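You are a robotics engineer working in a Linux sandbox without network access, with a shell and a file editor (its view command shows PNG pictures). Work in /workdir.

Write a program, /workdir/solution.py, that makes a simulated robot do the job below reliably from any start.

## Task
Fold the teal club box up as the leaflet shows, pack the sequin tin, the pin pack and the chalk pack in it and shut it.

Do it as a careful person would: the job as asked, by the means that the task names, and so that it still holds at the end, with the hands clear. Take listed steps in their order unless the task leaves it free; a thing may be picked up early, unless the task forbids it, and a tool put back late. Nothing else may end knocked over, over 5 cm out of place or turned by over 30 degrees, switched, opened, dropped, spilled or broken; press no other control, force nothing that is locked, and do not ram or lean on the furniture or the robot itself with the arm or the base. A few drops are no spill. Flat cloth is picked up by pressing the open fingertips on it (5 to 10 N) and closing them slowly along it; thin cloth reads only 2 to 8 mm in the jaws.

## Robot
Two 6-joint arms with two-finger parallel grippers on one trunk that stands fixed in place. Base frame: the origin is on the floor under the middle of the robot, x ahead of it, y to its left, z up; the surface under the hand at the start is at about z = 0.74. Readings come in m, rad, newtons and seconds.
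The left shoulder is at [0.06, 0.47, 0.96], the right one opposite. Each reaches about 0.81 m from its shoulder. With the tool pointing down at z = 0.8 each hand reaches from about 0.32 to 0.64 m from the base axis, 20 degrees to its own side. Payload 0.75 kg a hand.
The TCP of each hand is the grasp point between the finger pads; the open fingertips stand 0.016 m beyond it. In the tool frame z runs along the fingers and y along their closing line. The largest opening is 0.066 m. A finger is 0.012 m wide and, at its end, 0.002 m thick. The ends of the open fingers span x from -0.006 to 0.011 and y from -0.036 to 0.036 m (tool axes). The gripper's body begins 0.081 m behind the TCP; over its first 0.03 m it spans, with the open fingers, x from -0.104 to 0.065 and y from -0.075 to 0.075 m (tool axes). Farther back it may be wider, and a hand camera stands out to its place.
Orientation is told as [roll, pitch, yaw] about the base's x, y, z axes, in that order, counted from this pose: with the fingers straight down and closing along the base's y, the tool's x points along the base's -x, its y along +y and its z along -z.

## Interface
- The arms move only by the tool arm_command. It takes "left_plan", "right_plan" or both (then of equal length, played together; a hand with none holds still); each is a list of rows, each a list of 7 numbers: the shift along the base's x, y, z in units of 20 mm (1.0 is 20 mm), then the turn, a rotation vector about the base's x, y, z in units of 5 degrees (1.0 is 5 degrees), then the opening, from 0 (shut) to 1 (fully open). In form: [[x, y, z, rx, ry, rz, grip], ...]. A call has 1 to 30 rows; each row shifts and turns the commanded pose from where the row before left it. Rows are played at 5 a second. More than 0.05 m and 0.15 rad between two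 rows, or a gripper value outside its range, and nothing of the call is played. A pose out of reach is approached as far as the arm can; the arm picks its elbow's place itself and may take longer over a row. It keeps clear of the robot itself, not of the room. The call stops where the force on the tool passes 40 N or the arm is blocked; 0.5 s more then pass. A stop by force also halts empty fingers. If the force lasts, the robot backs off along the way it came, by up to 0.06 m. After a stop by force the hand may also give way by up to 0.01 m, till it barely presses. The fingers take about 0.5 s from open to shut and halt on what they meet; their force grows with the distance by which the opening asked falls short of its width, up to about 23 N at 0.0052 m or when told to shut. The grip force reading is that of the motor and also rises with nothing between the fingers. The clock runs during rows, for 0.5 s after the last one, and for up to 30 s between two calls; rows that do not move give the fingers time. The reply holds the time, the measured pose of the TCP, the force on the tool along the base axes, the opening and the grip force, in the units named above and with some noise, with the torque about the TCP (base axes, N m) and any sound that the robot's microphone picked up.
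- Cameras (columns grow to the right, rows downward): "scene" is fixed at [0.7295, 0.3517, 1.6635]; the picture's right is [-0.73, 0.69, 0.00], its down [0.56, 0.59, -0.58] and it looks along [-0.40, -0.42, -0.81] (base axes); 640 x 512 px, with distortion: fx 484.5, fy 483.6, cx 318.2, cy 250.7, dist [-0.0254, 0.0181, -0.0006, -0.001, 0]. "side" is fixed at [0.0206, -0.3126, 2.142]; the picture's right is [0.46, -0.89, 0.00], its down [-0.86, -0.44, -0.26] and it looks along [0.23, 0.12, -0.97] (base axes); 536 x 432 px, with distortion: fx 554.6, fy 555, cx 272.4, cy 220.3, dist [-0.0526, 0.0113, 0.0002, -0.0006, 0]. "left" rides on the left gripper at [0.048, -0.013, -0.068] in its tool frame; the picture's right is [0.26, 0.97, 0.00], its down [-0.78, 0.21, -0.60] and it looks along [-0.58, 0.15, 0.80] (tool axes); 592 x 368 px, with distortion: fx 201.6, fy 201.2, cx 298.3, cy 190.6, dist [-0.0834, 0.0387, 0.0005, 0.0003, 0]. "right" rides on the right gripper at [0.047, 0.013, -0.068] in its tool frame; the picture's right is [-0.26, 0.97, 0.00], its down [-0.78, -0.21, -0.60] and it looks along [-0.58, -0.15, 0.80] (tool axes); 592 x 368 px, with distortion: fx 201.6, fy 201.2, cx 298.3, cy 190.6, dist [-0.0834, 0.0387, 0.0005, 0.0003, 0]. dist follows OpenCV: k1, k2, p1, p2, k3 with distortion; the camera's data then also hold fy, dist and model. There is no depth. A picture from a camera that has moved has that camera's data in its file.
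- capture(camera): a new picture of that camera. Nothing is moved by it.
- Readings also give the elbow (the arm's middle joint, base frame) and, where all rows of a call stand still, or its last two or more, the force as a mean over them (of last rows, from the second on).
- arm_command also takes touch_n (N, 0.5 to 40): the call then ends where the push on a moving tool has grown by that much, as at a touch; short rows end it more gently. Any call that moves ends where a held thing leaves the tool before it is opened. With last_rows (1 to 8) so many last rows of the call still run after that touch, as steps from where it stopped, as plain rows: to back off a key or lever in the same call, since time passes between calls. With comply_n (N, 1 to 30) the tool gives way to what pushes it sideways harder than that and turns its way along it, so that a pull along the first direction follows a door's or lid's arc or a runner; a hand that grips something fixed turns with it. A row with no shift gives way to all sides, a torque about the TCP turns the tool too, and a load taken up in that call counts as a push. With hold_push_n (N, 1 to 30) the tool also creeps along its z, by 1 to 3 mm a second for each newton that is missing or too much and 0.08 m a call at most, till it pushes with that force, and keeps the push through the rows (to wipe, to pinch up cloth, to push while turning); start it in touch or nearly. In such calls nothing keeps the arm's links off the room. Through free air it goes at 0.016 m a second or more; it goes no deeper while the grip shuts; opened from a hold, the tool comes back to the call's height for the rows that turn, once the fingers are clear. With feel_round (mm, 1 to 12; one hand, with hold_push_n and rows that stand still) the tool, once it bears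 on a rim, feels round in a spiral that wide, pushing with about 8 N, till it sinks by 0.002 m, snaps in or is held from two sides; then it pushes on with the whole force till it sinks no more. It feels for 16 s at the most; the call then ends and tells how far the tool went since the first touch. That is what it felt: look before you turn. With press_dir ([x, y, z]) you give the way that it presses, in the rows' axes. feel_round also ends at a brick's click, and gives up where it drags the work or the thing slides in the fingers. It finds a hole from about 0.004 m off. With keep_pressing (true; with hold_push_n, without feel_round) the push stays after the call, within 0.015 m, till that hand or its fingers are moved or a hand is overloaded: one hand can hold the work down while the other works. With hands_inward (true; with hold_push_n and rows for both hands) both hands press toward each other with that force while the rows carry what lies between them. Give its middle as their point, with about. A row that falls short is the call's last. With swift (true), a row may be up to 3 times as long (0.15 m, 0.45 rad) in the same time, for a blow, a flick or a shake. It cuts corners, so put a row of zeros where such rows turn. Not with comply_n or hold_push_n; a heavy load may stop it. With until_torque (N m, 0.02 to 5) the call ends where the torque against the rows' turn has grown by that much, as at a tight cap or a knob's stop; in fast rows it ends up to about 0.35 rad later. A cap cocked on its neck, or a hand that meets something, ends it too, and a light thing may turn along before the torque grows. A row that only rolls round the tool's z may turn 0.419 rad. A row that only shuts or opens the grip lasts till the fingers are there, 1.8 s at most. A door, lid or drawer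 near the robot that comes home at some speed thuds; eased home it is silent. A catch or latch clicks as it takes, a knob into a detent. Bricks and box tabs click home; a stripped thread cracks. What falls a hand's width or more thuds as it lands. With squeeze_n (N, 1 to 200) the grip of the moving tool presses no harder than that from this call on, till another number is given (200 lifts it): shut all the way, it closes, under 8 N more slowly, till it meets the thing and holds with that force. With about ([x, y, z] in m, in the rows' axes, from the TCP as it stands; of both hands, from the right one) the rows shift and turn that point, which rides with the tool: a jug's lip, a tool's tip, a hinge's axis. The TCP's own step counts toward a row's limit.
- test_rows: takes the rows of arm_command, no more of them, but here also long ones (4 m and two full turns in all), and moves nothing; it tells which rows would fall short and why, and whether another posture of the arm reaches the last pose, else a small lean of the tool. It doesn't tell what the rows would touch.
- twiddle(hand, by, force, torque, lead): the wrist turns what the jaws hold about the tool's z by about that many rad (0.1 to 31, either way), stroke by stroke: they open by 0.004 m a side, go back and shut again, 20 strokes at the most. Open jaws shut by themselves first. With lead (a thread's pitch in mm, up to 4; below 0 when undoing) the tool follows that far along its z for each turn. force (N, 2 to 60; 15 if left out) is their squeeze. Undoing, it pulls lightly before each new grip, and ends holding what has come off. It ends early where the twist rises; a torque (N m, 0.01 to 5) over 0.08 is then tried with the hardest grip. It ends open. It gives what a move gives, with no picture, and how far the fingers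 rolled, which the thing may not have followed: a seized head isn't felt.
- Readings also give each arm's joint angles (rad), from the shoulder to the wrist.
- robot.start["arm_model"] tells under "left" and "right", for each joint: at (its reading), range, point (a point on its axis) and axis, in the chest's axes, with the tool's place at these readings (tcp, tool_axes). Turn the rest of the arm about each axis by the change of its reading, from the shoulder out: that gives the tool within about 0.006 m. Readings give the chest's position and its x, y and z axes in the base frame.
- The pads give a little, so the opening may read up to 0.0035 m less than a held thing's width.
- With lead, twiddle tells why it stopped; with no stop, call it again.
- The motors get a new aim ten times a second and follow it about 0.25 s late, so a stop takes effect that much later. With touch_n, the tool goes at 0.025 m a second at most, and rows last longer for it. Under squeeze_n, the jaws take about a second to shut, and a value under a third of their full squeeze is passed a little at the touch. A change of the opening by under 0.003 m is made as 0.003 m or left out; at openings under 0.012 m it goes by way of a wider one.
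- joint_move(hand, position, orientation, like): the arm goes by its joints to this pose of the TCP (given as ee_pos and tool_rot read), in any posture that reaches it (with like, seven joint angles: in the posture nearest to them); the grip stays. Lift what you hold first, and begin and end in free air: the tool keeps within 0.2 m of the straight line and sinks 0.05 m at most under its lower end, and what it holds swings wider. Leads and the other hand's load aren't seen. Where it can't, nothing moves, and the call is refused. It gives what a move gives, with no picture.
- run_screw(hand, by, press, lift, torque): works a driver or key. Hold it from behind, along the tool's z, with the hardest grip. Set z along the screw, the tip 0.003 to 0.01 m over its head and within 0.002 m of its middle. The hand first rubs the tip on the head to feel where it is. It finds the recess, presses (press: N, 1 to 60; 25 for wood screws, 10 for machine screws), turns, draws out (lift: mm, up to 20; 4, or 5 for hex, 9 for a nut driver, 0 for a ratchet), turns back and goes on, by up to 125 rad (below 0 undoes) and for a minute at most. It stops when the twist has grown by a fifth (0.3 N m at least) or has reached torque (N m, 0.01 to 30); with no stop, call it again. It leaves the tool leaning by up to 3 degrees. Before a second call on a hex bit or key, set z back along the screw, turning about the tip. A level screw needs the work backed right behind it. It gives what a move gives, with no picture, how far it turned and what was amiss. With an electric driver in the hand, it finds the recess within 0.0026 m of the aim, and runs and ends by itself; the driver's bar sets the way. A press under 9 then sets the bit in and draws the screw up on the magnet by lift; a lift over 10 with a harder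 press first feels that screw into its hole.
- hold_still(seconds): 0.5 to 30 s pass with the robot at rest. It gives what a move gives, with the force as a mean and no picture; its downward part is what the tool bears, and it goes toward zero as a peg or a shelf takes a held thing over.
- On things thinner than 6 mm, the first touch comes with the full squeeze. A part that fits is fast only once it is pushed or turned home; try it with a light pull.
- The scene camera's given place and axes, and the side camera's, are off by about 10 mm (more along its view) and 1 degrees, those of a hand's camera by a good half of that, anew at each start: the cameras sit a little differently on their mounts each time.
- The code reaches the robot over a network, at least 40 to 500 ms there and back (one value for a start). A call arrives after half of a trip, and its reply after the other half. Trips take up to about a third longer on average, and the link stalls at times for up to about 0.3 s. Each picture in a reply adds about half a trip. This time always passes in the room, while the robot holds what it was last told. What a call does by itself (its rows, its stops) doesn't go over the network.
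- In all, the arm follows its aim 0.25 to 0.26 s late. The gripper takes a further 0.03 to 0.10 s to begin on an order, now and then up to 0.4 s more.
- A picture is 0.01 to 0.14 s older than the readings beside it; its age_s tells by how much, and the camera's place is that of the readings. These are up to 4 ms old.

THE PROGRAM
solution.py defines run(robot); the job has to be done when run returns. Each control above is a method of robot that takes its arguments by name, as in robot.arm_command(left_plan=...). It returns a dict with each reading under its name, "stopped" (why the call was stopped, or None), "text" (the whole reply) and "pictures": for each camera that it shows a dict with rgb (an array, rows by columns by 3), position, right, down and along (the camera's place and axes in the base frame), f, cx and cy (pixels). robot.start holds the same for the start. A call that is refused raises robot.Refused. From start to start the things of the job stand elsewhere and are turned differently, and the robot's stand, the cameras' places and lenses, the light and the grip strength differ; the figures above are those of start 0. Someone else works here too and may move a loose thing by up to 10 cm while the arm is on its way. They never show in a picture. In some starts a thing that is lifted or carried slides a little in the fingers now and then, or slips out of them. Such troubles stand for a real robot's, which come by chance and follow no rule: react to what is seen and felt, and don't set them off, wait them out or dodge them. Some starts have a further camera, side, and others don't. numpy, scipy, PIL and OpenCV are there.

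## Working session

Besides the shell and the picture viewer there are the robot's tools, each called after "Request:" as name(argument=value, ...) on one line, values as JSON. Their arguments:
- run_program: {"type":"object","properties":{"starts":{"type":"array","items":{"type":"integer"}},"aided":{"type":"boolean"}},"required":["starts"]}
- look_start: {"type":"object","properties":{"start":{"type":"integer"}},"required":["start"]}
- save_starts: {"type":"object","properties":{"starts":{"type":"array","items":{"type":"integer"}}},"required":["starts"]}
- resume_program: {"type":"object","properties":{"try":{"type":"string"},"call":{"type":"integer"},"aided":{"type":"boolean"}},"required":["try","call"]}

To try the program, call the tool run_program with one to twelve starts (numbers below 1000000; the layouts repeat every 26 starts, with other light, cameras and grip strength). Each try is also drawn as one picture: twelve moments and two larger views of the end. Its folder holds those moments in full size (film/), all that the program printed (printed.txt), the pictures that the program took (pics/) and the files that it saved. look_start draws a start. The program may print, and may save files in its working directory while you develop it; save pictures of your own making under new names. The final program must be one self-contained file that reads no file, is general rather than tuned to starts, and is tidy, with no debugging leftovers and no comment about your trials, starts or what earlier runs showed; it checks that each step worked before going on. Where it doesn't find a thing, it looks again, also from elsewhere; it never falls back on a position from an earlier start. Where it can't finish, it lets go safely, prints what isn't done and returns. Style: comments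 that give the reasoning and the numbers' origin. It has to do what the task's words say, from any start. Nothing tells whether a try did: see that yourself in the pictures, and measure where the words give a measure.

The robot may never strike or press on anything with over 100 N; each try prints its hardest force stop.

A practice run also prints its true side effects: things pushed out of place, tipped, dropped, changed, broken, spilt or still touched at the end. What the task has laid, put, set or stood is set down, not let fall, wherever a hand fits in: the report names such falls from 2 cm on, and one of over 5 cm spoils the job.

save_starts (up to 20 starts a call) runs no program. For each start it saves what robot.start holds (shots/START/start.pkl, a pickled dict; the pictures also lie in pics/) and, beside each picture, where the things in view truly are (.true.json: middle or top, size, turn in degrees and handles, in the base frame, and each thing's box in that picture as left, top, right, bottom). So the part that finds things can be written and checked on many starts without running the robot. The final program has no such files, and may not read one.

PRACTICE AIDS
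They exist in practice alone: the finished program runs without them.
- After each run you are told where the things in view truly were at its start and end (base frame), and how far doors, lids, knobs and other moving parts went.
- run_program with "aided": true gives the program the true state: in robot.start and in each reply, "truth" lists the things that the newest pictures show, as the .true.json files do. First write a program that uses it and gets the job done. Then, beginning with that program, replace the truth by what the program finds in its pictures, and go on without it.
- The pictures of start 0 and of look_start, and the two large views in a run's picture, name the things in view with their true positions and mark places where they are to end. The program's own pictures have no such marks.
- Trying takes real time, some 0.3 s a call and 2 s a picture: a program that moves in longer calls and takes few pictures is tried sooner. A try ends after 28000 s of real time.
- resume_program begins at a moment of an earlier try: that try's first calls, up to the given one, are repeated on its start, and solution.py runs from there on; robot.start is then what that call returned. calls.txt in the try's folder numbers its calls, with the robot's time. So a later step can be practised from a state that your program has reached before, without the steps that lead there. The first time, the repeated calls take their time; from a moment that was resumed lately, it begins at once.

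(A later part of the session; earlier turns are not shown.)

Request:
run_program(starts=[3], aided=true)

```text
start 3: the program ran to its end; ended at 22 s after 22 calls; force stops 0; side effects: none; picture: runs/003_start3/film.png
truly, at the start (base frame, m): teal club box middle [0.417, -0.182, 0.741], turned 0.0 degrees; sequin tin middle [0.318, -0.48, 0.75], turned -141.0 degrees; teal club box inside top [0.417, -0.18, 0.743], turned 0.0 degrees; pin pack middle [0.408, -0.44, 0.75], turned 154.0 degrees; chalk pack middle [0.496, 0.279, 0.749], turned -112.0 degrees; teal club box left lid wing middle [0.318, 0.028, 0.741], turned to 0.0 degrees (shut 90.0, open 0.0); teal club box left back ear middle [0.307, -0.076, 0.741], turned to 0.0 degrees (shut 90.0, open 0.0); teal club box lid middle [0.418, 0.024, 0.741], turned to 0.0 degrees (shut 90.0, open 0.0); teal club box back wall middle [0.418, -0.076, 0.741], turned to -0.0 degrees (shut 90.0, open 0.0); teal club box lid flap middle [0.419, 0.12, 0.741], turned to 0.0 degrees (shut 90.0, open 0.0); teal club box left side middle [0.307, -0.182, 0.741], turned to 0.0 degrees (shut 90.0, open 0.0); teal club box right lid wing middle [0.519, 0.027, 0.741], turned to 0.0 degrees (shut 90.0, open 0.0); teal club box right back ear middle [0.528, -0.077, 0.741], turned to 0.0 degrees (shut 90.0, open 0.0); teal club box left front ear middle [0.306, -0.289, 0.741], turned to -0.0 degrees (shut 90.0, open 0.0); teal club box inner wall middle [0.417, -0.342, 0.741], turned to 0.0 degrees (shut 90.0, open 0.0); teal club box right side middle [0.528, -0.183, 0.741], turned to 0.0 degrees (shut 90.0, open 0.0)
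truly, at the end (base frame, m): teal club box middle [0.417, -0.182, 0.741], turned 0.0 degrees; sequin tin middle [0.318, -0.48, 0.75], turned -141.0 degrees; teal club box inside top [0.417, -0.18, 0.743], turned 0.0 degrees; pin pack middle [0.408, -0.44, 0.75], turned 154.0 degrees; chalk pack middle [0.496, 0.279, 0.749], turned -112.0 degrees; teal club box left lid wing middle [0.318, 0.028, 0.741], turned to 0.0 degrees (shut 90.0, open 0.0); teal club box left back ear middle [0.307, -0.076, 0.741], turned to 0.0 degrees (shut 90.0, open 0.0); teal club box lid middle [0.418, 0.024, 0.741], turned to 0.0 degrees (shut 90.0, open 0.0); teal club box back wall middle [0.418, -0.076, 0.741], turned to -0.0 degrees (shut 90.0, open 0.0); teal club box lid flap middle [0.419, 0.12, 0.741], turned to 0.0 degrees (shut 90.0, open 0.0); teal club box left side middle [0.307, -0.182, 0.741], turned to 0.0 degrees (shut 90.0, open 0.0); teal club box inner wall middle [0.417, -0.342, 0.741], turned to 0.0 degrees (shut 90.0, open 0.0); teal club box right lid wing middle [0.519, 0.027, 0.741], turned to 0.0 degrees (shut 90.0, open 0.0); teal club box wall top middle [0.417, -0.315, 0.741], turned to -0.0 degrees (shut 90.0, open 0.0); teal club box right back ear middle [0.528, -0.077, 0.741], turned to 0.0 degrees (shut 90.0, open 0.0); teal club box left front ear middle [0.306, -0.289, 0.741], turned to -0.0 degrees (shut 90.0, open 0.0)
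truly, parts that move: teal club box left lid wing turns from 90 (shut) to 0 (open) degrees: 0 at the start, 0 to 0 on the way, 0 at the end; teal club box left back ear turns from 90 (shut) to 0 (open) degrees: 0 at the start, 0 to 0 on the way, 0 at the end; teal club box lid turns from 90 (shut) to 0 (open) degrees: 0 at the start, 0 to 0 on the way, 0 at the end; teal club box back wall turns from 90 (shut) to 0 (open) degrees: -0 at the start, -0 to -0 on the way, -0 at the end; teal club box lid flap turns from 90 (shut) to 0 (open) degrees: 0 at the start, 0 to 0 on the way, 0 at the end; teal club box left side turns from 90 (shut) to 0 (open) degrees: 0 at the start, 0 to 0 on the way, 0 at the end; teal club box right lid wing turns from 90 (shut) to 0 (open) degrees: 0 at the start, 0 to 0 on the way, 0 at the end; teal club box right back ear turns from 90 (shut) to 0 (open) degrees: 0 at the start, 0 to 0 on the way, 0 at the end
eft side', 'centre': [0.307, -0.182, 0.741], 'moves': 'turns', 'axis': [0.0, 1.0, 0.0], 'pivot': [0.331, -0.182, 0.741], 'now': 0.0, 'shut_open': [90.0, 0.0]}, {'name': 'teal club box inner wall', 'centre': [0.417, -0.342, 0.741], 'handles': [[0.417, -0.358, 0.741]], 'moves': 'turns', 'axis': [-1.0, 0.0, 0.0], 'pivot': [0.417, -0.318, 0.741], 'now': 0.0, 'shut_open': [90.0, 0.0]}, {'name': 'teal club box right lid wing', 'centre': [0.519, 0.027, 0.741], 'handles': [[0.532, 0.038, 0.741]], 'moves': 'turns', 'axis': [0.0, -1.0, 0.0], 'pivot': [0.5, 0.024, 0.741], 'now': 0.0, 'shut_open': [90.0, 0.0]}, {'name': 'teal club box wall top', 'centre': [0.417, -0.315, 0.741], 'moves': 'turns', 'axis': [-1.0, 0.0, 0.0], 'pivot': [0.417, -0.312, 0.741], 'now': -0.0, 'shut_open': [90.0, 0.0]}, {'name': 'teal club box right back ear', 'centre':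 [0.528, -0.077, 0.741], 'handles': [[0.524, -0.057, 0.741]], 'moves': 'turns', 'axis': [1.0, 0.0, 0.0], 'pivot': [0.529, -0.104, 0.741], 'now': 0.0, 'shut_open': [90.0, 0.0]}, {'name': 'teal club box left front ear', 'centre': [0.306, -0.289, 0.741], 'handles': [[0.316, -0.312, 0.741]], 'moves': 'turns', 'axis': [-1.0, 0.0, 0.0], 'pivot': [0.306, -0.26, 0.741], 'now': -0.0, 'shut_open': [90.0, 0.0]}]
left hand would fall short: row 1 (row 1: the arm is stretched; short by 0.255 m and 0.0 rad; no clear posture reaches the last pose from here) ['stopped', 'text', 'left hand would fall short', 'truth', 'pictures']
shut t 21.8 L [0.2878, -0.0046, 0.9411] [0.018, 0.007, -0.007] [1.0, -1.3, 0.9] R [0.3479, -0.4467, 1.0137] [0.0, 0.01, 0.002] [0.3, -0.2, -0.1] None [] 16
time_s: 21.8
left_ee_pos: [0.2878, -0.0046, 0.9411]
left_tool_rot: [0.018, 0.007, -0.007]
left_force: [1.0, -1.3, 0.9]
left_mean force: [0.34, -0.24, 0.06]
left_torque: [0.08, -0.02, 0.03]
left_opening: 0.0
left_finger_force: 25.9
left_joint angles: [1.124, 0.66, 0.0, 0.976, -0.002, 1.525, 1.115]
left_elbow: [0.1599, 0.262, 1.1611]
right_ee_pos: [0.3479, -0.4467, 1.0137]
right_tool_rot: [0.0, 0.01, 0.002]
right_force: [0.3, -0.2, -0.1]
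right_mean force: [0.34, 0.1, 0.99]
right_torque: [0.0, 0.03, 0.03]
right_opening: 0.0
right_finger_force: 25.4
right_joint angles: [0.08, -0.209, 0.0, 1.957, 0.0, 1.407, 0.079]
right_elbow: [0.0559, -0.4702, 1.266]
left joints allow a turn about the tool's z of: [4.014, -1.92]
right joints allow a turn about the tool's z of: [2.967, -3.142]
chest position: [0.0, 0.0, 0.96]
chest axes: [[1.0, 0.0, 0.0], [0.0, 1.0, 0.0], [0.0, 0.0, 1.0]]
```

```bash
cd /workdir; ls runs runs/003_start3 runs/003_start3/*/; cut -c1-260 runs/003_start3/printed.txt | head -90 | grep -v '^left_\|^right_\|^chest'; head -8 runs/003_start3/calls.txt | cut -c1-200
```

```text
runs:
003_start3

runs/003_start3:
calls.txt
film
film.png
pics
printed.txt
solution.py

runs/003_start3/film/:
00_0s.png
01_0s.png
02_5s.png
03_5s.png
04_10s.png
05_10s.png
06_20s.png
07_20s.png
08_20s.png
09_20s.png
10_22s.png
11_22s.png

runs/003_start3/pics/:
000_left.json
000_left.png
000_right.json
000_right.png
000_scene.json
000_scene.png
000_side.json
000_side.png
020_scene.json
020_scene.png
021_right.json
021_right.png
024_right.json
024_right.png
025_left.json
025_left.png
/workdir/runs/003_start3 ['Refused', 'start']
start t 0.0 L [0.2872, -0.0047, 0.9419] [0.02, 0.01, -0.007] [0.6, -0.5, 0.2] R [0.3398, -0.4475, 1.0714] [-0.002, 0.018, 0.002] [0.8, 0.4, 0.4] None ['scene', 'right', 'left', 'side'] 16
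down60 t 1.2 L [0.2876, -0.0054, 0.9415] [0.018, 0.009, -0.007] [1.1, -1.9, 1.1] R [0.3385, -0.4477, 1.0156] [-0.002, 0.007, 0.002] [-0.3, -0.3, 1.0] None [] 16
1.1256959438323975
time_s: 1.2
right joints allow a turn about the tool's z of: [2.967, -3.142]
['stopped', 'text', 'time_s', 'left_ee_pos', 'left_tool_rot', 'left_force', 'left_torque', 'left_opening', 'left_finger_force', 'left_joint angles', 'left_elbow', 'right_ee_pos', 'right_tool_rot', 'right_force', 'right_torque', 'right_opening', 'right_finger_f
zero t 2.5 L [0.2876, -0.0053, 0.9414] [0.018, 0.009, -0.007] [1.1, -1.6, 0.7] R [0.3384, -0.4477, 1.0151] [-0.002, 0.007, 0.002] [0.1, 0.1, 1.0] None [] 16
1.088994026184082
zero t 3.7 L [0.2875, -0.0052, 0.9414] [0.018, 0.009, -0.007] [0.4, -2.5, -0.2] R [0.3385, -0.4479, 1.0149] [-0.002, 0.009, 0.002] [-0.5, 0.1, 0.4] None [] 16
0.9133164882659912
x2 t 4.6 L [0.2875, -0.0052, 0.9413] [0.018, 0.009, -0.007] [0.5, -2.5, 0.7] R [0.339, -0.4478, 1.0127] [-0.003, 0.014, 0.002] [-1.1, -1.2, -0.1] None [] 16
x2 t 5.4 L [0.2875, -0.0051, 0.9413] [0.018, 0.01, -0.007] [0.5, -2.1, 0.6] R [0.3392, -0.448, 1.0103] [-0.004, 0.023, 0.001] [-2.0, 0.3, -1.0] None [] 16
x2 t 6.3 L [0.2875, -0.0051, 0.9413] [0.018, 0.01, -0.007] [-0.1, -1.0, 0.5] R [0.3413, -0.4478, 1.0098] [-0.004, 0.024, 0.001] [-0.8, 0.1, -0.1] None [] 16
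x2 t 7.1 L [0.2875, -0.0051, 0.9413] [0.018, 0.01, -0.007] [0.7, -1.7, 0.0] R [0.3435, -0.4474, 1.0104] [-0.003, 0.021, 0.002] [-2.6, 0.5, -1.7] None [] 16
z2 t 8.0 L [0.2874, -0.005, 0.9413] [0.018, 0.01, -0.007] [1.7, -1.5, 0.1] R [0.344, -0.4475, 1.0118] [-0.003, 0.021, 0.002] [-2.2, -0.4, -1.4] None [] 16
z2 t 8.8 L [0.2874, -0.005, 0.9412] [0.018, 0.01, -0.007] [0.8, -1.2, -0.4] R [0.3438, -0.4475, 1.012] [-0.003, 0.023, 0.002] [-1.8, -0.8, -1.3] None [] 16
z2 t 9.7 L [0.2874, -0.005, 0.9412] [0.018, 0.01, -0.007] [0.1, -0.8, -1.0] R [0.3439, -0.4474, 1.0141] [-0.003, 0.024, 0.002] [-1.4, -0.7, -0.1] None [] 16
z2 t 10.5 L [0.2874, -0.0049, 0.9412] [0.018, 0.01, -0.007] [1.4, -1.9, 1.2] R [0.3447, -0.4474, 1.0163] [-0.004, 0.021, 0.002] [-1.1, -0.5, -0.5] None [] 16
z-2 t 11.3 L [0.2874, -0.0049, 0.9412] [0.018, 0.01, -0.007] [0.6, -2.3, -0.5] R [0.3447, -0.4474, 1.0162] [-0.004, 0.023, 0.002] [-1.9, -1.6, -1.0] None [] 16
z-2 t 12.2 L [0.2874, -0.0049, 0.9412] [0.018, 0.01, -0.007] [1.5, -1.6, 0.3] R [0.3466, -0.4474, 1.0161] [-0.003, 0.017, 0.002] [-1.5, -0.5, -0.1] None [] 16
z-2 t 13.0 L [0.2873, -0.0049, 0.9412] [0.018, 0.01, -0.007] [0.8, -1.4, 1.1] R [0.3479, -0.447, 1.0156] [-0.004, 0.01, 0.002] [0.1, -0.1, 0.3] None [] 16
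z-2 t 13.9 L [0.2873, -0.0047, 0.941] [0.018, 0.01, -0.007] [0.1, -2.4, 0.4] R [0.3485, -0.4472, 1.0149] [-0.003, 0.007, 0.002] [-0.5, 0.0, 1.4] None [] 16
8.937999486923218
hold t 19.5 L [0.2873, -0.0047, 0.9411] [0.018, 0.01, -0.007] [0.6, -1.2, 0.4] R [0.3479, -0.4471, 1.014] [-0.004, 0.01, 0.002] [0.3, 0.0, 0.7] None [] 16
4.59591007232666
taken ['stopped', 'text', 'taken', 'truth', 'pictures']
1.1492769718170166
taken ['stopped', 'text', 'taken', 'truth', 'pictures']
1.0252394676208496
[{'name': 'teal club box', 'centre': [0.417, -0.182, 0.741], 'size': [0.173, 0.163, 0.003], 'yaw': 0.0, 'tilt': 0, 'foot_top_z': [0.74, 0.743]}, {'name': 'sequin tin', 'centre': [0.318, -0.48, 0.75], 'size': [0.05, 0.05, 0.02], 'yaw': -141.0, 'tilt': 0, 'foot_
left hand would fall short: row 1 (row 1: the arm is stretched; short by 0.255 m and 0.0 rad; no clear posture reaches the last pose from here) ['stopped', 'text', 'left hand would fall short', 'truth', 'pictures']
shut t 21.8 L [0.2878, -0.0046, 0.9411] [0.018, 0.007, -0.007] [1.0, -1.3, 0.9] R [0.3479, -0.4467, 1.0137] [0.0, 0.01, 0.002] [0.3, -0.2, -0.1] None [] 16
time_s: 21.8
left joints allow a turn about the tool's z of: [4.014, -1.92]
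right joints allow a turn about the tool's z of: [2.967, -3.142]
1 1.2 s arm_command
2 2.5 s arm_command
3 3.7 s arm_command
4 4.6 s arm_command
5 5.4 s arm_command
6 6.3 s arm_command
7 7.1 s arm_command
8 8.0 s arm_command
```

```bash
mkdir -p /workdir/dev; cd /workdir/dev; cat > kin.py <<'E'
import numpy as np
from scipy.spatial.transform import Rotation as Rot
DOWN=np.diag([-1.,1,-1])
SH={'left':np.array([.06,.47,.96]),'right':np.array([.06,-.47,.96])}
def rot(v): return Rot.from_rotvec(v).as_matrix()
def rx(a): c,s=np.cos(a),np.sin(a); return np.array([[1,0,0],[0,c,-s],[0,s,c]])
def ry(a): c,s=np.cos(a),np.sin(a); return np.array([[c,0,s],[0,1,0],[-s,0,c]])
def rz(a): c,s=np.cos(a),np.sin(a); return np.array([[c,-s,0],[s,c,0],[0,0,1]])
def logr(R): return Rot.from_matrix(R).as_rotvec()
rad=np.radians; deg=np.degrees
def tool(az,tilt,roll=0):
    "fingers point toward azimuth az, tilted from straight down by tilt; roll 0: jaws close horizontally, camera behind/below"
    return rz(rad(az))@ry(-rad(tilt))@rz(rad(roll))@DOWN
UA=np.hypot(.3,.06); UO=np.arctan2(.06,.3); FA=.3; TL=.1997
LO=np.array([-3.054,-1.815,.035,-3.054,-1.833,-3.054]); HI=np.array([3.054,1.2217,3.107,3.054,2.199,3.054])
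MIR=np.diag([1.,-1,1])
def fk(h,q):
    R=rz(q[0]); a=q[1]+UO; e=R@np.array([UA*np.sin(a),0,UA*np.cos(a)])
    R=R@ry(q[1]+q[2]-np.pi/2); w=e+R[:,0]*FA
    R=R@rx(q[3])@ry(q[4])@rx(q[5]); p=w+R[:,0]*TL
    R=R@np.array([[0,0,1.],[0,1,0],[-1,0,0]])
    if h=='left': p=MIR@p; R=MIR@R@MIR
    return p+SH[h],R
def ik(h,p,R):
    p=p-SH[h]
    if h=='left': p=MIR@p; R=MIR@R@MIR
    w=p-R[:,2]*TL; d=np.linalg.norm(w)
    if d>UA+FA-1e-6: return None
    q0=np.arctan2(w[1],w[0]); a=np.arctan2(np.hypot(w[0],w[1]),w[2])-np.arccos((UA**2+d*d-FA**2)/(2*UA*d))
    bend=np.pi-np.arccos((UA**2+FA**2-d*d)/(2*UA*FA))
    q1=a-UO; q2=bend+UO
    M=(rz(q0)@ry(q1+q2-np.pi/2)).T@R@np.array([[0,0,-1.],[0,1,0],[1,0,0]])
    q4=np.arccos(np.clip(M[0,0],-1,1)); q3=np.arctan2(M[1,0],-M[2,0]); q5=np.arctan2(M[0,1],M[0,2])
    return np.array([q0,q1,q2,q3,q4,q5])
def pose_of(r,h): return np.array(r[h+'_ee_pos']),Rot.from_euler('xyz',r[h+'_tool_rot']).as_matrix()@DOWN
def joints_of(r,h): return np.delete(np.array(r[h+'_joint angles']),2)
E
python3 - <<'E'
from kin import *
import pickle
np.set_printoptions(precision=4,suppress=True)
for i in (0,5,9):
  s=pickle.load(open(f'../shots/{i}/start.pkl','rb'))
  for h in SH:
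    p,R=pose_of(s,h); q=joints_of(s,h); p2,R2=fk(h,q); print(p2-p,logr(R2@R.T),ik(h,p,R)-q)
E
cat > arms0.py <<'E'
import pickle
class Arms:
    def __init__(s,robot):
        s.robot=robot; s.r=robot.start; s.log=[]
        if 'left_ee_pos' not in s.r: s.r=robot.hold_still(seconds=.5)
        s.cmd={h:pose_of(s.r,h) for h in SH}; s.grip={h:min(1,s.r[h+'_opening']/.0659) for h in SH}
    def pose(s,h): return pose_of(s.r,h)
    def rows(s,h,way,step,turn):
        p,R=s.cmd[h]; out=[]
        for p1,R1 in way:
            d=np.array(p1)-p; w=logr(R1@R.T); n=max(1,int(np.ceil(max(np.linalg.norm(d)/step,np.linalg.norm(w)/turn))))
            out+=[list(d/n/.02)+list(deg(w)/n/5)+[s.grip[h]]]*n; p,R=np.array(p1,float),R1
        s.cmd[h]=(p,R); return out
    def go(s,left=None,right=None,step=.03,turn=.12,grip={},rest=0,**kw):
        s.grip.update(grip); plans={}
        for h,way in(('left',left),('right',right)):
            if way is None and h in grip: way=s.cmd[h]
            if way is not None: plans[h]=s.rows(h,[way] if isinstance(way,tuple) else way,step,turn)
        n=max(map(len,plans.values()))+rest
        for h in plans: plans[h]=[[float(x) for x in row] for row in plans[h]+[[0]*6+[s.grip[h]]]*(n-len(plans[h]))]
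        for k in range(0,n,30):
            s.r=s.robot.arm_command(**{h+'_plan':v[k:k+30] for h,v in plans.items()},**kw)
            if s.r['stopped']:
                print('STOP',s.r['stopped'])
                for h in plans: s.cmd[h]=s.pose(h)
                break
        if s.r.get('sound'): print('sound',s.r['sound'])
        s.log.append(('go',dict(s.cmd),{k:v for k,v in s.r.items() if k!='pictures'}))
        return s.r
    def cap(s,c):
        r=s.robot.capture(camera=c); p=r['pictures'][c]
        s.log.append(('cap',c,p,r.get('truth'),{k:v for k,v in s.r.items() if k!='pictures'}))
        s.truth={t['name'].replace('teal club box ',''):t for t in r.get('truth',[])}
        return p
    def save(s): pickle.dump(s.log,open('log.pkl','wb'))
E
cat > e1.py <<'E'
def run(robot):
    A=Arms(robot); V=np.array
    A.go(left=(V([.3,.3,1.0]),tool(0,0)),right=(V([.3,-.3,1.0]),tool(0,0))); A.cap('scene'); A.cap('side')
    for h,sg in(('right',-1),('left',1)):
        for p,o in[((.33,.1,.95),(20,0,0)),((.33,.05,.88),(20,0,0)),((.35,.0,.82),(40,10,0)),((.38,.0,.78),(56,10,0)),((.38,.0,.78),(56,35,0)),((.38,.0,.78),(56,45,-60)),((.38,.1,.78),(90,45,-90)),((.38,.1,.78),(90,45,0)),((.38,.1,.78),(90,45,60)),((.3,.08,.8),(0,0,0)),((.3,.08,.8),(90,0,0)),((.45,.08,.82),(45,20,0)),((.45,.08,.95),(10,40,0))]:
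            A.go(**{h:(V([p[0],p[1]*sg,p[2]]),tool(-sg*o[0],o[1],-sg*o[2]))},rest=1); A.cap(h)
        A.go(**{h:(V([.3,.3*sg,1.0]),tool(0,0))})
    A.go(right=(V([.55,-.18,.92]),tool(0,25)),rest=1); A.cap('right')
    A.go(right=(V([.55,-.05,.92]),tool(0,25)),rest=1); A.cap('right')
    A.go(right=(V([.35,-.07,.9]),tool(90,60,0)),left=(V([.35,.0,.9]),tool(-90,60,0)),rest=1); A.cap('right'); A.cap('left')
    A.go(right=(V([.35,-.07,.9]),tool(90,60,90)),rest=1); A.cap('left');A.cap('scene')
    A.go(grip={'right':0,'left':0},rest=1); A.cap('left'); A.cap('right')
    A.save()
E
cat kin.py arms0.py e1.py > ../solution.py
```

```text
[ 0.0003  0.     -0.0007] [ 0.0001  0.0011 -0.0019] [ 0.0008 -0.0011 -0.0004 -0.0009  0.001   0.0027]
[ 0.0001  0.0005 -0.0001] [ 0.0005  0.0019 -0.0003] [-0.0008 -0.002   0.0015 -0.0012 -0.001  -0.0009]
[ 0.0005 -0.0004  0.0001] [-0.0018  0.0018 -0.0008] [ 0.0015 -0.0069  0.0136 -0.0026 -0.0059  0.0011]
[0.0001 0.0003 0.0001] [0.0007 0.001  0.0017] [-0.0002 -0.0013  0.0021 -0.0009 -0.0015  0.0015]
[ 0.0001 -0.0002 -0.0001] [-0.      0.0004  0.0002] [ 0.0001 -0.0012  0.0018 -0.0003 -0.0007 -0.    ]
[0.0006 0.0001 0.    ] [-0.0021  0.0002  0.0015] [-0.0009 -0.0024  0.0028  0.002  -0.0012  0.    ]
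```

Request:
run_program(starts=[24], aided=true)

```text
start 24: the program ran to its end; ended at 101 s after 70 calls; force stops 0; side effects: none; picture: runs/004_start24/film.png
truly, at the start (base frame, m): teal club box middle [0.4, 0.003, 0.741], turned 179.0 degrees; sequin tin middle [0.29, -0.387, 0.75], turned 41.0 degrees; teal club box inside top [0.4, 0.001, 0.743], turned 179.0 degrees; pin pack middle [0.387, -0.433, 0.75], turned 92.0 degrees; chalk pack middle [0.501, 0.252, 0.749], turned 50.0 degrees; teal club box front wall middle [0.403, 0.109, 0.741], turned to -0.0 degrees (shut 90.0, open 0.0); teal club box right side middle [0.289, 0.005, 0.741], turned to 0.0 degrees (shut 90.0, open 0.0); teal club box right front ear middle [0.292, 0.113, 0.741], turned to -0.0 degrees (shut 90.0, open 0.0); teal club box lid flap middle [0.393, -0.299, 0.741], turned to 0.0 degrees (shut 90.0, open 0.0); teal club box wall top middle [0.403, 0.136, 0.741], turned to -0.0 degrees (shut 90.0, open 0.0); teal club box left lid wing middle [0.495, -0.209, 0.741], turned to 0.0 degrees (shut 90.0, open 0.0); teal club box inner wall middle [0.404, 0.163, 0.741], turned to 0.0 degrees (shut 90.0, open 0.0); teal club box lid middle [0.395, -0.203, 0.741], turned to 0.0 degrees (shut 90.0, open 0.0); teal club box back wall middle [0.398, -0.103, 0.741], turned to -0.0 degrees (shut 90.0, open 0.0); teal club box right back ear middle [0.287, -0.1, 0.741], turned to 0.0 degrees (shut 90.0, open 0.0); teal club box left side middle [0.511, 0.0, 0.741], turned to 0.0 degrees (shut 90.0, open 0.0)
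truly, at the end (base frame, m): teal club box middle [0.386, 0.002, 0.742], turned 180.0 degrees; sequin tin middle [0.29, -0.387, 0.75], turned 41.0 degrees; teal club box inside top [0.386, 0.0, 0.743], turned 180.0 degrees; pin pack middle [0.387, -0.433, 0.75], turned 92.0 degrees; chalk pack middle [0.501, 0.252, 0.749], turned 50.0 degrees; teal club box back wall middle [0.386, -0.104, 0.742], turned to -0.0 degrees (shut 90.0, open 0.0); teal club box left back ear middle [0.496, -0.104, 0.742], turned to 0.0 degrees (shut 90.0, open 0.0); teal club box right side middle [0.275, 0.002, 0.742], turned to 0.0 degrees (shut 90.0, open 0.0); teal club box lid middle [0.385, -0.204, 0.741], turned to 0.0 degrees (shut 90.0, open 0.0); teal club box right back ear middle [0.275, -0.103, 0.742], turned to 0.0 degrees (shut 90.0, open 0.0); teal club box left side middle [0.497, 0.001, 0.742], turned to 0.0 degrees (shut 90.0, open 0.0); teal club box front wall middle [0.387, 0.108, 0.742], turned to -0.0 degrees (shut 90.0, open 0.0); teal club box left lid wing middle [0.486, -0.208, 0.742], turned to 0.0 degrees (shut 90.0, open 0.0); teal club box right front ear middle [0.276, 0.11, 0.742], turned to 0.0 degrees (shut 90.0, open 0.0); teal club box right lid wing middle [0.285, -0.207, 0.742], turned to 0.0 degrees (shut 90.0, open 0.0); teal club box wall top middle [0.387, 0.135, 0.742], turned to 0.0 degrees (shut 90.0, open 0.0)
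truly, parts that move: teal club box front wall turns from 90 (shut) to 0 (open) degrees: -0 at the start, -0 to -0 on the way, -0 at the end; teal club box right side turns from 90 (shut) to 0 (open) degrees: 0 at the start, 0 to 0 on the way, 0 at the end; teal club box right front ear turns from 90 (shut) to 0 (open) degrees: -0 at the start, -0 to -0 on the way, 0 at the end; teal club box lid flap turns from 90 (shut) to 0 (open) degrees: 0 at the start, 0 to 0 on the way, 0 at the end; teal club box wall top turns from 90 (shut) to 0 (open) degrees: -0 at the start, -0 to -0 on the way, 0 at the end; teal club box left lid wing turns from 90 (shut) to 0 (open) degrees: 0 at the start, 0 to 0 on the way, 0 at the end; teal club box inner wall turns from 90 (shut) to 0 (open) degrees: 0 at the start, 0 to 0 on the way, 0 at the end; teal club box lid turns from 90 (shut) to 0 (open) degrees: 0 at the start, 0 to 0 on the way, 0 at the end
```

```bash
cd /workdir; cat > dev/mont.py <<'E'
import sys,cv2,numpy as np,glob,os
def mont(ims,cols,out,w=None):
    H=max(i.shape[0] for i in ims); W=max(i.shape[1] for i in ims)
    T=[]
    for i in ims:
        s=min(W/i.shape[1],H/i.shape[0]); t=np.zeros((H,W,3),np.uint8); t[:i.shape[0],:i.shape[1]]=i; T.append(t)
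    while len(T)%cols: T.append(T[0]*0)
    M=np.vstack([np.hstack(T[j:j+cols]) for j in range(0,len(T),cols)])
    if w: M=cv2.resize(M,(w,int(M.shape[0]*w/M.shape[1])),interpolation=cv2.INTER_AREA)
    cv2.imwrite(out,M,[1,88])
if __name__=='__main__':
    cols=int(sys.argv[1]); w=int(sys.argv[2]); ims=[]
    for f in sys.argv[3:]:
        im=cv2.imread(f); cv2.putText(im,os.path.basename(f)[:-4],(5,20),0,.6,(0,0,255),2); ims.append(im)
    mont(ims,cols,'/tmp/m.jpg',w)
E
ls runs/004_start24/pics/*.png | xargs -n1 basename | tr '\n' ' '; python3 dev/mont.py 4 1900 $(ls runs/004_start24/pics/*right.png | tail -n +2 | head -13) $(ls runs/004_start24/pics/*left.png | tail -n 3)
```

```text
000_left.png 000_right.png 000_scene.png 000_side.png 002_scene.png 003_side.png 005_right.png 007_right.png 010_right.png 012_right.png 014_right.png 017_right.png 019_right.png 022_right.png 024_right.png 027_right.png 029_right.png 032_right.png 034_right.png 038_left.png 040_left.png 043_left.png 045_left.png 047_left.png 050_left.png 052_left.png 055_left.png 057_left.png 060_left.png 062_left.png 065_left.png 067_left.png 071_right.png 074_right.png 076_right.png 077_left.png 080_left.png 081_scene.png 083_left.png 084_right.png 
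```

View /tmp/m.jpg

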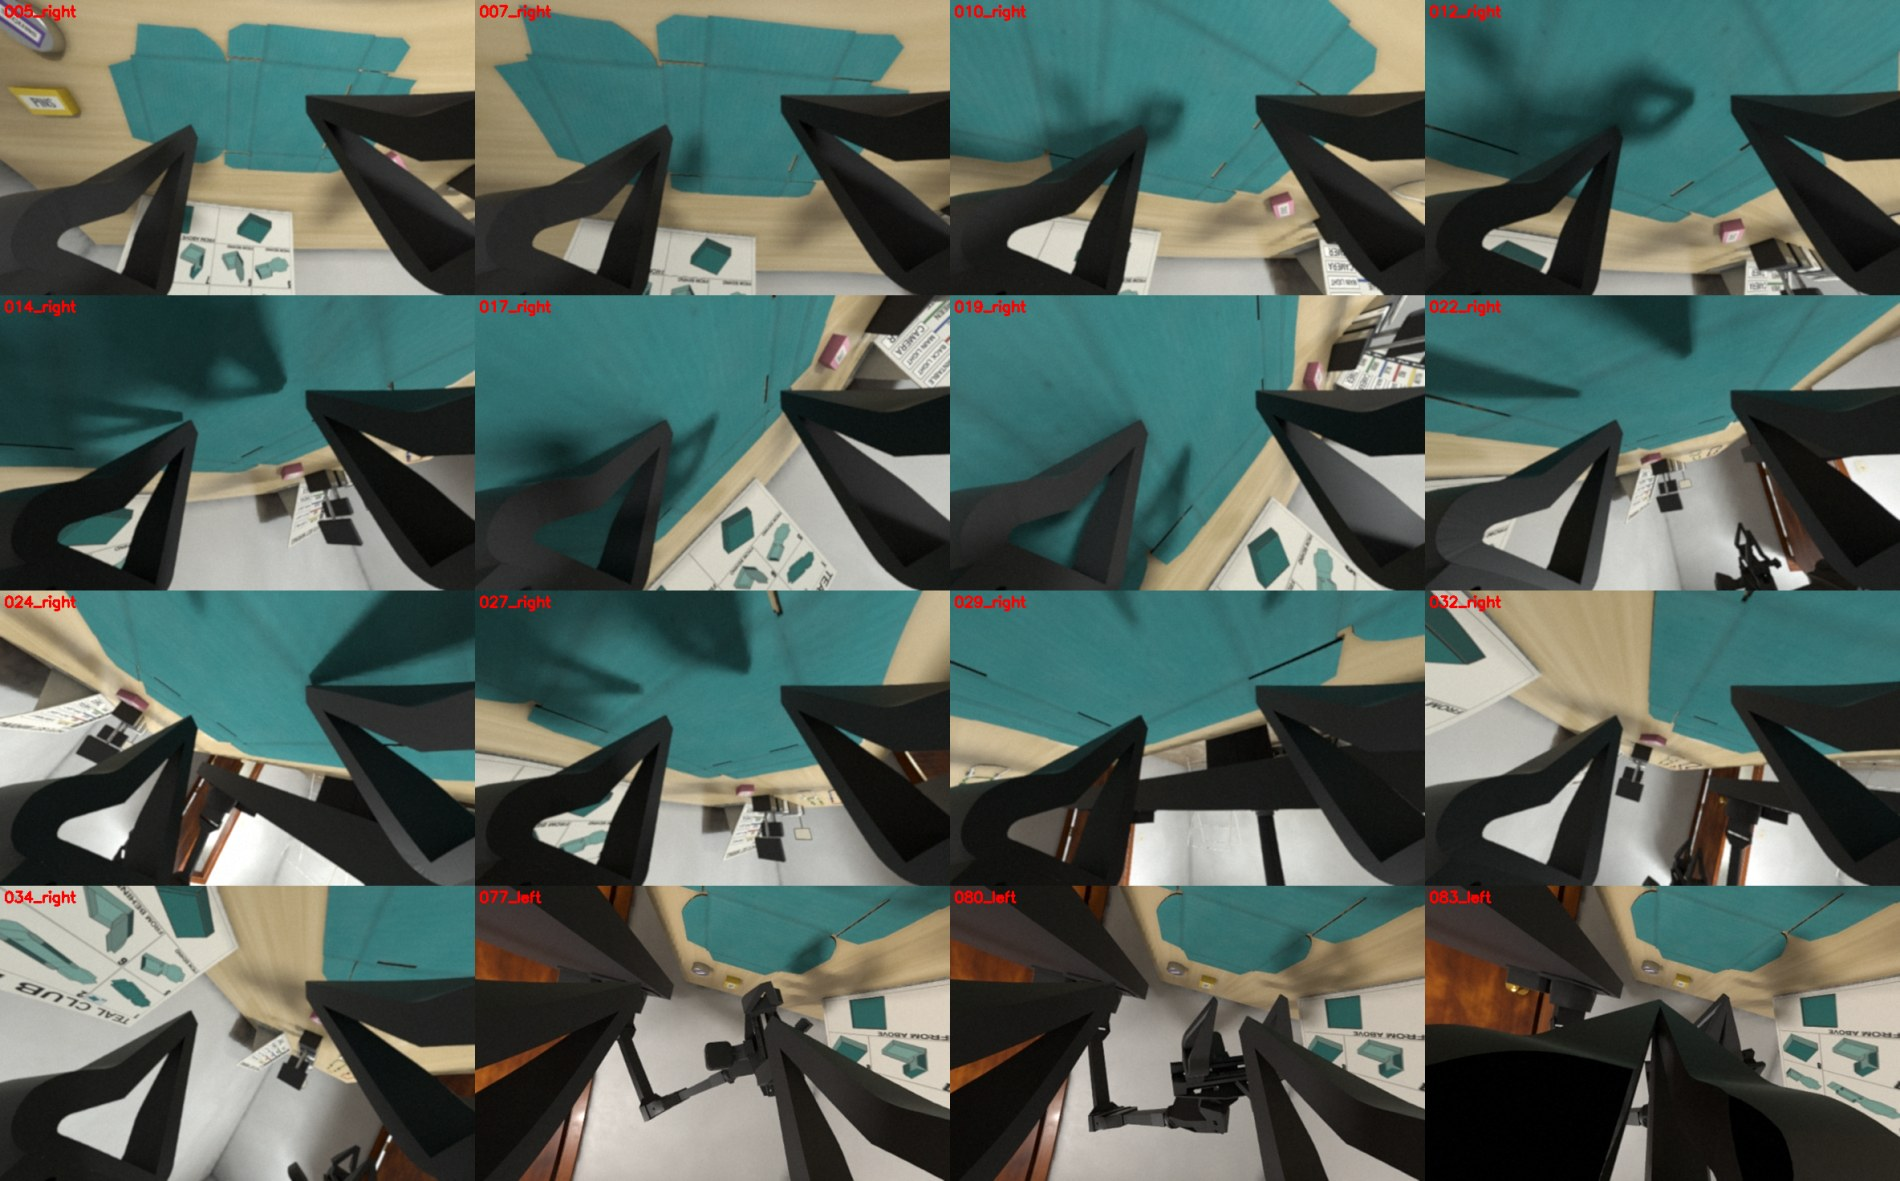

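```bash
cd /workdir; python3 - <<'E'
import cv2,numpy as np,pickle,sys
sys.path.insert(0,'dev')
from kin import *
np.set_printoptions(precision=1,suppress=True,linewidth=200)
a=[cv2.resize(cv2.rotate(cv2.imread(f'runs/004_start24/pics/{n}_right.png'),cv2.ROTATE_180),None,fx=1.6,fy=1.6,interpolation=cv2.INTER_CUBIC) for n in('071','074')]
cv2.imwrite('/tmp/m.jpg',np.hstack(a))
L=pickle.load(open('runs/004_start24/log.pkl','rb'))
for e in L[:30]+L[-12:]:
    if e[0]=='go':
        h='right'; p,R=pose_of(e[2],h); c=e[1][h]; q=ik(h,*c)
        print(c[0]*1000,(p-c[0])*1000,deg(logr(R@c[1].T)),None if q is None else deg(joints_of(e[2],h)-q),e[2][h+'_force'],[l[:150] for l in e[2]['text'].split('\n') if not l.startswith(('left_','right_','chest','time','left joints','right joints'))])
E
```

```text
[ 300. -300. 1000.] [ 3.  -1.   3.3] [-0.1 -0.1 -0.2] [-0.4  0.3 -0.9 -0.1  0.7 -0.2] [1.7, 0.7, 0.4] []
[ 330. -100.  950.] [ 0.9 -3.7  0.8] [-0.4 -0.  -0.6] [-0.3 -0.2  0.1 -0.3  0.4  0.3] [-1.8, -2.2, -0.7] []
[330. -50. 880.] [-0.7 -5.9 -0.5] [-0.7  0.1 -0.1] [-0.1 -0.5  1.  -0.3  0.2 -0.1] [-2.2, -2.5, 0.2] []
[350.  -0. 820.] [-0.1 -6.8 -1.1] [-0.2  0.6 -0.6] [-0.5 -0.7  1.5  0.5 -0.3 -0.2] [-1.6, -2.2, -0.1] []
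[380.  -0. 780.] [-4.4 -3.5 -1. ] [-0.1  0.7 -0.1] [-0.  -0.6  1.3  0.5 -0.2 -0.2] [-1.4, -2.7, 0.8] []
[380.  -0. 780.] [ -6.   -3.  -10.8] [-0.8  1.2  0.7] [ 0.   0.9  0.3  4.3  0.1 -4.4] [1.0, 2.6, -2.1] []
[380.  -0. 780.] [ 4.1 -3.6 -1.7] [ 0.3  0.3 -1.4] [  -0.5    0.3    0.1 -176.8  -11.6  177.7] [3.1, 0.2, 2.9] []
[ 380. -100.  780.] [-1.4 -0.3 -3.3] [-0.5 -0.1 -0.9] [   0.4    0.1    0.4 -178.9  -69.5  179.6] [1.6, 1.7, -0.1] []
[ 380. -100.  780.] [-6.6 -2.  -1.3] [-0.   1.7  0.5] [  -0.2    0.1    0.4 -181.   -71.9  181.3] [-1.7, -0.6, 0.1] []
[ 380. -100.  780.] [-5.8 -2.8 -1.4] [-0.9  2.   1.1] [  -0.3    0.1   -0.4 -183.9  -72.1 -176.3] [-1.0, -0.6, -0.4] []
[300. -80. 800.] [ 37.6 -20.2 -18.8] [  9.3 -27.   70.6] [  -5.7   -6.1   22.6 -174.2  -64.4   96.8] [0.0, 0.1, -0.7] ['right hand out of reach, approached as far as the arm can: row 12 (row 12: joint 4 at its end (1 is at the shoulder); short by 0.004 m and 0.07 rad)']
[300. -80. 800.] [ 37.4 -13.9  -8. ] [29.3 11.5 69.7] [ -16.5    7.9   -7.3 -148.6 -119.1   75.6] [-2.2, -2.1, 0.4] []
[450. -80. 820.] [ 36.9 -11.  -11. ] [ 10.4 -29.8  70.4] [ -13.9    4.7    2.9 -120.1  -75.6   43.9] [-0.7, -0.3, 0.4] []
[450. -80. 950.] [ 45.3 -14.2 -38.5] [-30.8 -32.1  67.2] [-14.3   0.6  16.4  12.8 -49.4 -95.8] [1.4, 1.6, -2.0] ["right hand out of reach, approached as far as the arm can: row 6 (row 6: the arm can't take that pose from this posture; short by 0.019 m and 0.105 ra"]
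[ 300. -300. 1000.] [ 42.8  -8.8 -24.6] [ 15.7 -27.5  73.9] [ -19.3   -4.2   14.2 -150.7 -129.    69.7] [2.0, 1.0, 1.1] []
[550. -50. 920.] [ 39.9 -14.6 -34.9] [-17.5 -26.4  73.9] [  -9.1  -14.3   41.3 -157.5 -103.9   84.7] [-2.6, -2.9, -0.3] []
[350. -70. 900.] [ 41.9 -14.1 -27.7] [ 27.8 -54.8  49.6] [ -11.1   24.3  -28.2 -195.8 -123.5  112.9] [-2.4, -0.8, 1.5] []
[350. -70. 900.] [ 42.8 -13.3 -35.3] [-15.5 -47.3  61.7] [  -0.9   12.   -29.1 -234.8 -101.6 -206.2] [2.6, 2.5, -0.2] []
[350. -70. 900.] [ 42.3 -13.2 -35.2] [-15.5 -47.4  61.7] [  -0.9   11.8  -29.  -234.9 -101.6 -206.2] [3.5, 2.0, 0.0] []
```

View /tmp/m.jpg

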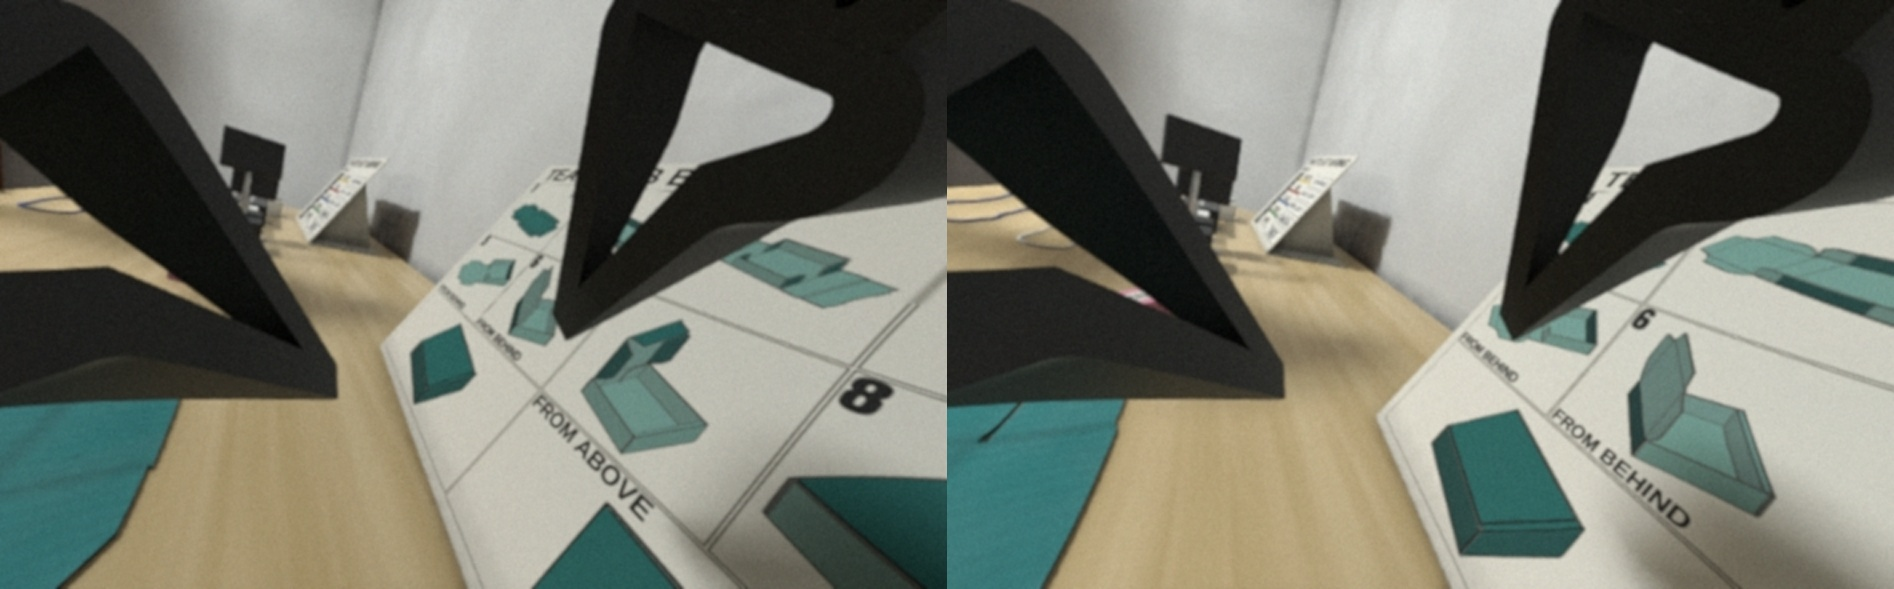

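```bash
cd /workdir/dev; cat > cam.py <<'E'
import cv2
class Cam:
    def __init__(s,pic):
        s.rgb=np.asarray(pic['rgb']); s.p=np.array(pic['position'],float)
        u,_,vt=np.linalg.svd(np.array([pic['right'],pic['down'],pic['along']],float).T); s.R=u@vt
        s.f=np.array([pic['f'],pic.get('fy',pic['f'])]); s.c=np.array([pic['cx'],pic['cy']]); s.d=np.array(pic.get('dist',np.zeros(5)),float)
    def project(s,X):
        Y=(np.asarray(X)-s.p)@s.R; z=np.maximum(Y[...,2],1e-4); x=Y[...,0]/z; y=Y[...,1]/z
        r2=x*x+y*y; k1,k2,p1,p2,k3=s.d; g=1+r2*(k1+r2*(k2+r2*k3))
        return np.stack([x*g+2*p1*x*y+p2*(r2+2*x*x),y*g+p1*(r2+2*y*y)+2*p2*x*y],-1)*s.f+s.c
    def rays(s,uv):
        uv=np.asarray(uv,float).reshape(-1,1,2)
        n=cv2.undistortPointsIter(uv,np.array([[s.f[0],0,s.c[0]],[0,s.f[1],s.c[1]],[0,0,1]]),s.d,None,None,(3,30,1e-6)).reshape(-1,2)
        return np.c_[n,np.ones(len(n))]@s.R.T
    def on_plane(s,uv,z):
        d=s.rays(uv); return s.p+d*((z-s.p[2])/d[:,2])[:,None]
E
cat > util.py <<'E'
import pickle,json,glob,sys,os
from kin import *
exec(open(os.path.dirname(os.path.abspath(__file__))+'/cam.py').read())
from mont import mont
np.set_printoptions(precision=2,suppress=True,linewidth=200)
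def shot(i):
    s=pickle.load(open(f'/workdir/shots/{i}/start.pkl','rb')); T={}
    for f in glob.glob(f'/workdir/shots/{i}/pics/*.true.json'):
        for t in json.load(open(f))['things']: T[t['name'].replace('teal club box ','')]=t
    return s,T
def tdict(tr): return {t['name'].replace('teal club box ',''):t for t in tr}
E
python3 - <<'E'
from util import *
# average rectified teal masks and colours, aligned by ECC
xs=np.arange(-150,150,.5); ys=np.arange(-200,340,.5); G=np.stack(np.meshgrid(xs,ys,indexing='ij'),-1)/1000
def rect(c,b):
    X=np.dstack([G,np.zeros(G.shape[:2])])@rz(rad(b['yaw'])).T+[b['centre'][0],b['centre'][1],.7425]
    uv=c.project(X).astype(np.float32); return cv2.remap(c.rgb,uv[...,0],uv[...,1],cv2.INTER_CUBIC)
L=pickle.load(open('../runs/004_start24/log.pkl','rb')); ims=[]
caps=[e for e in L if e[0]=='cap']
for k in(0,2,3,15): 
    e=caps[k]; ims.append(rect(Cam(e[2]),tdict(caps[0][3])['teal club box'])[...,::-1])
mont(ims,2,'/tmp/m.jpg',1900)
E
```

```text
(no output)
```

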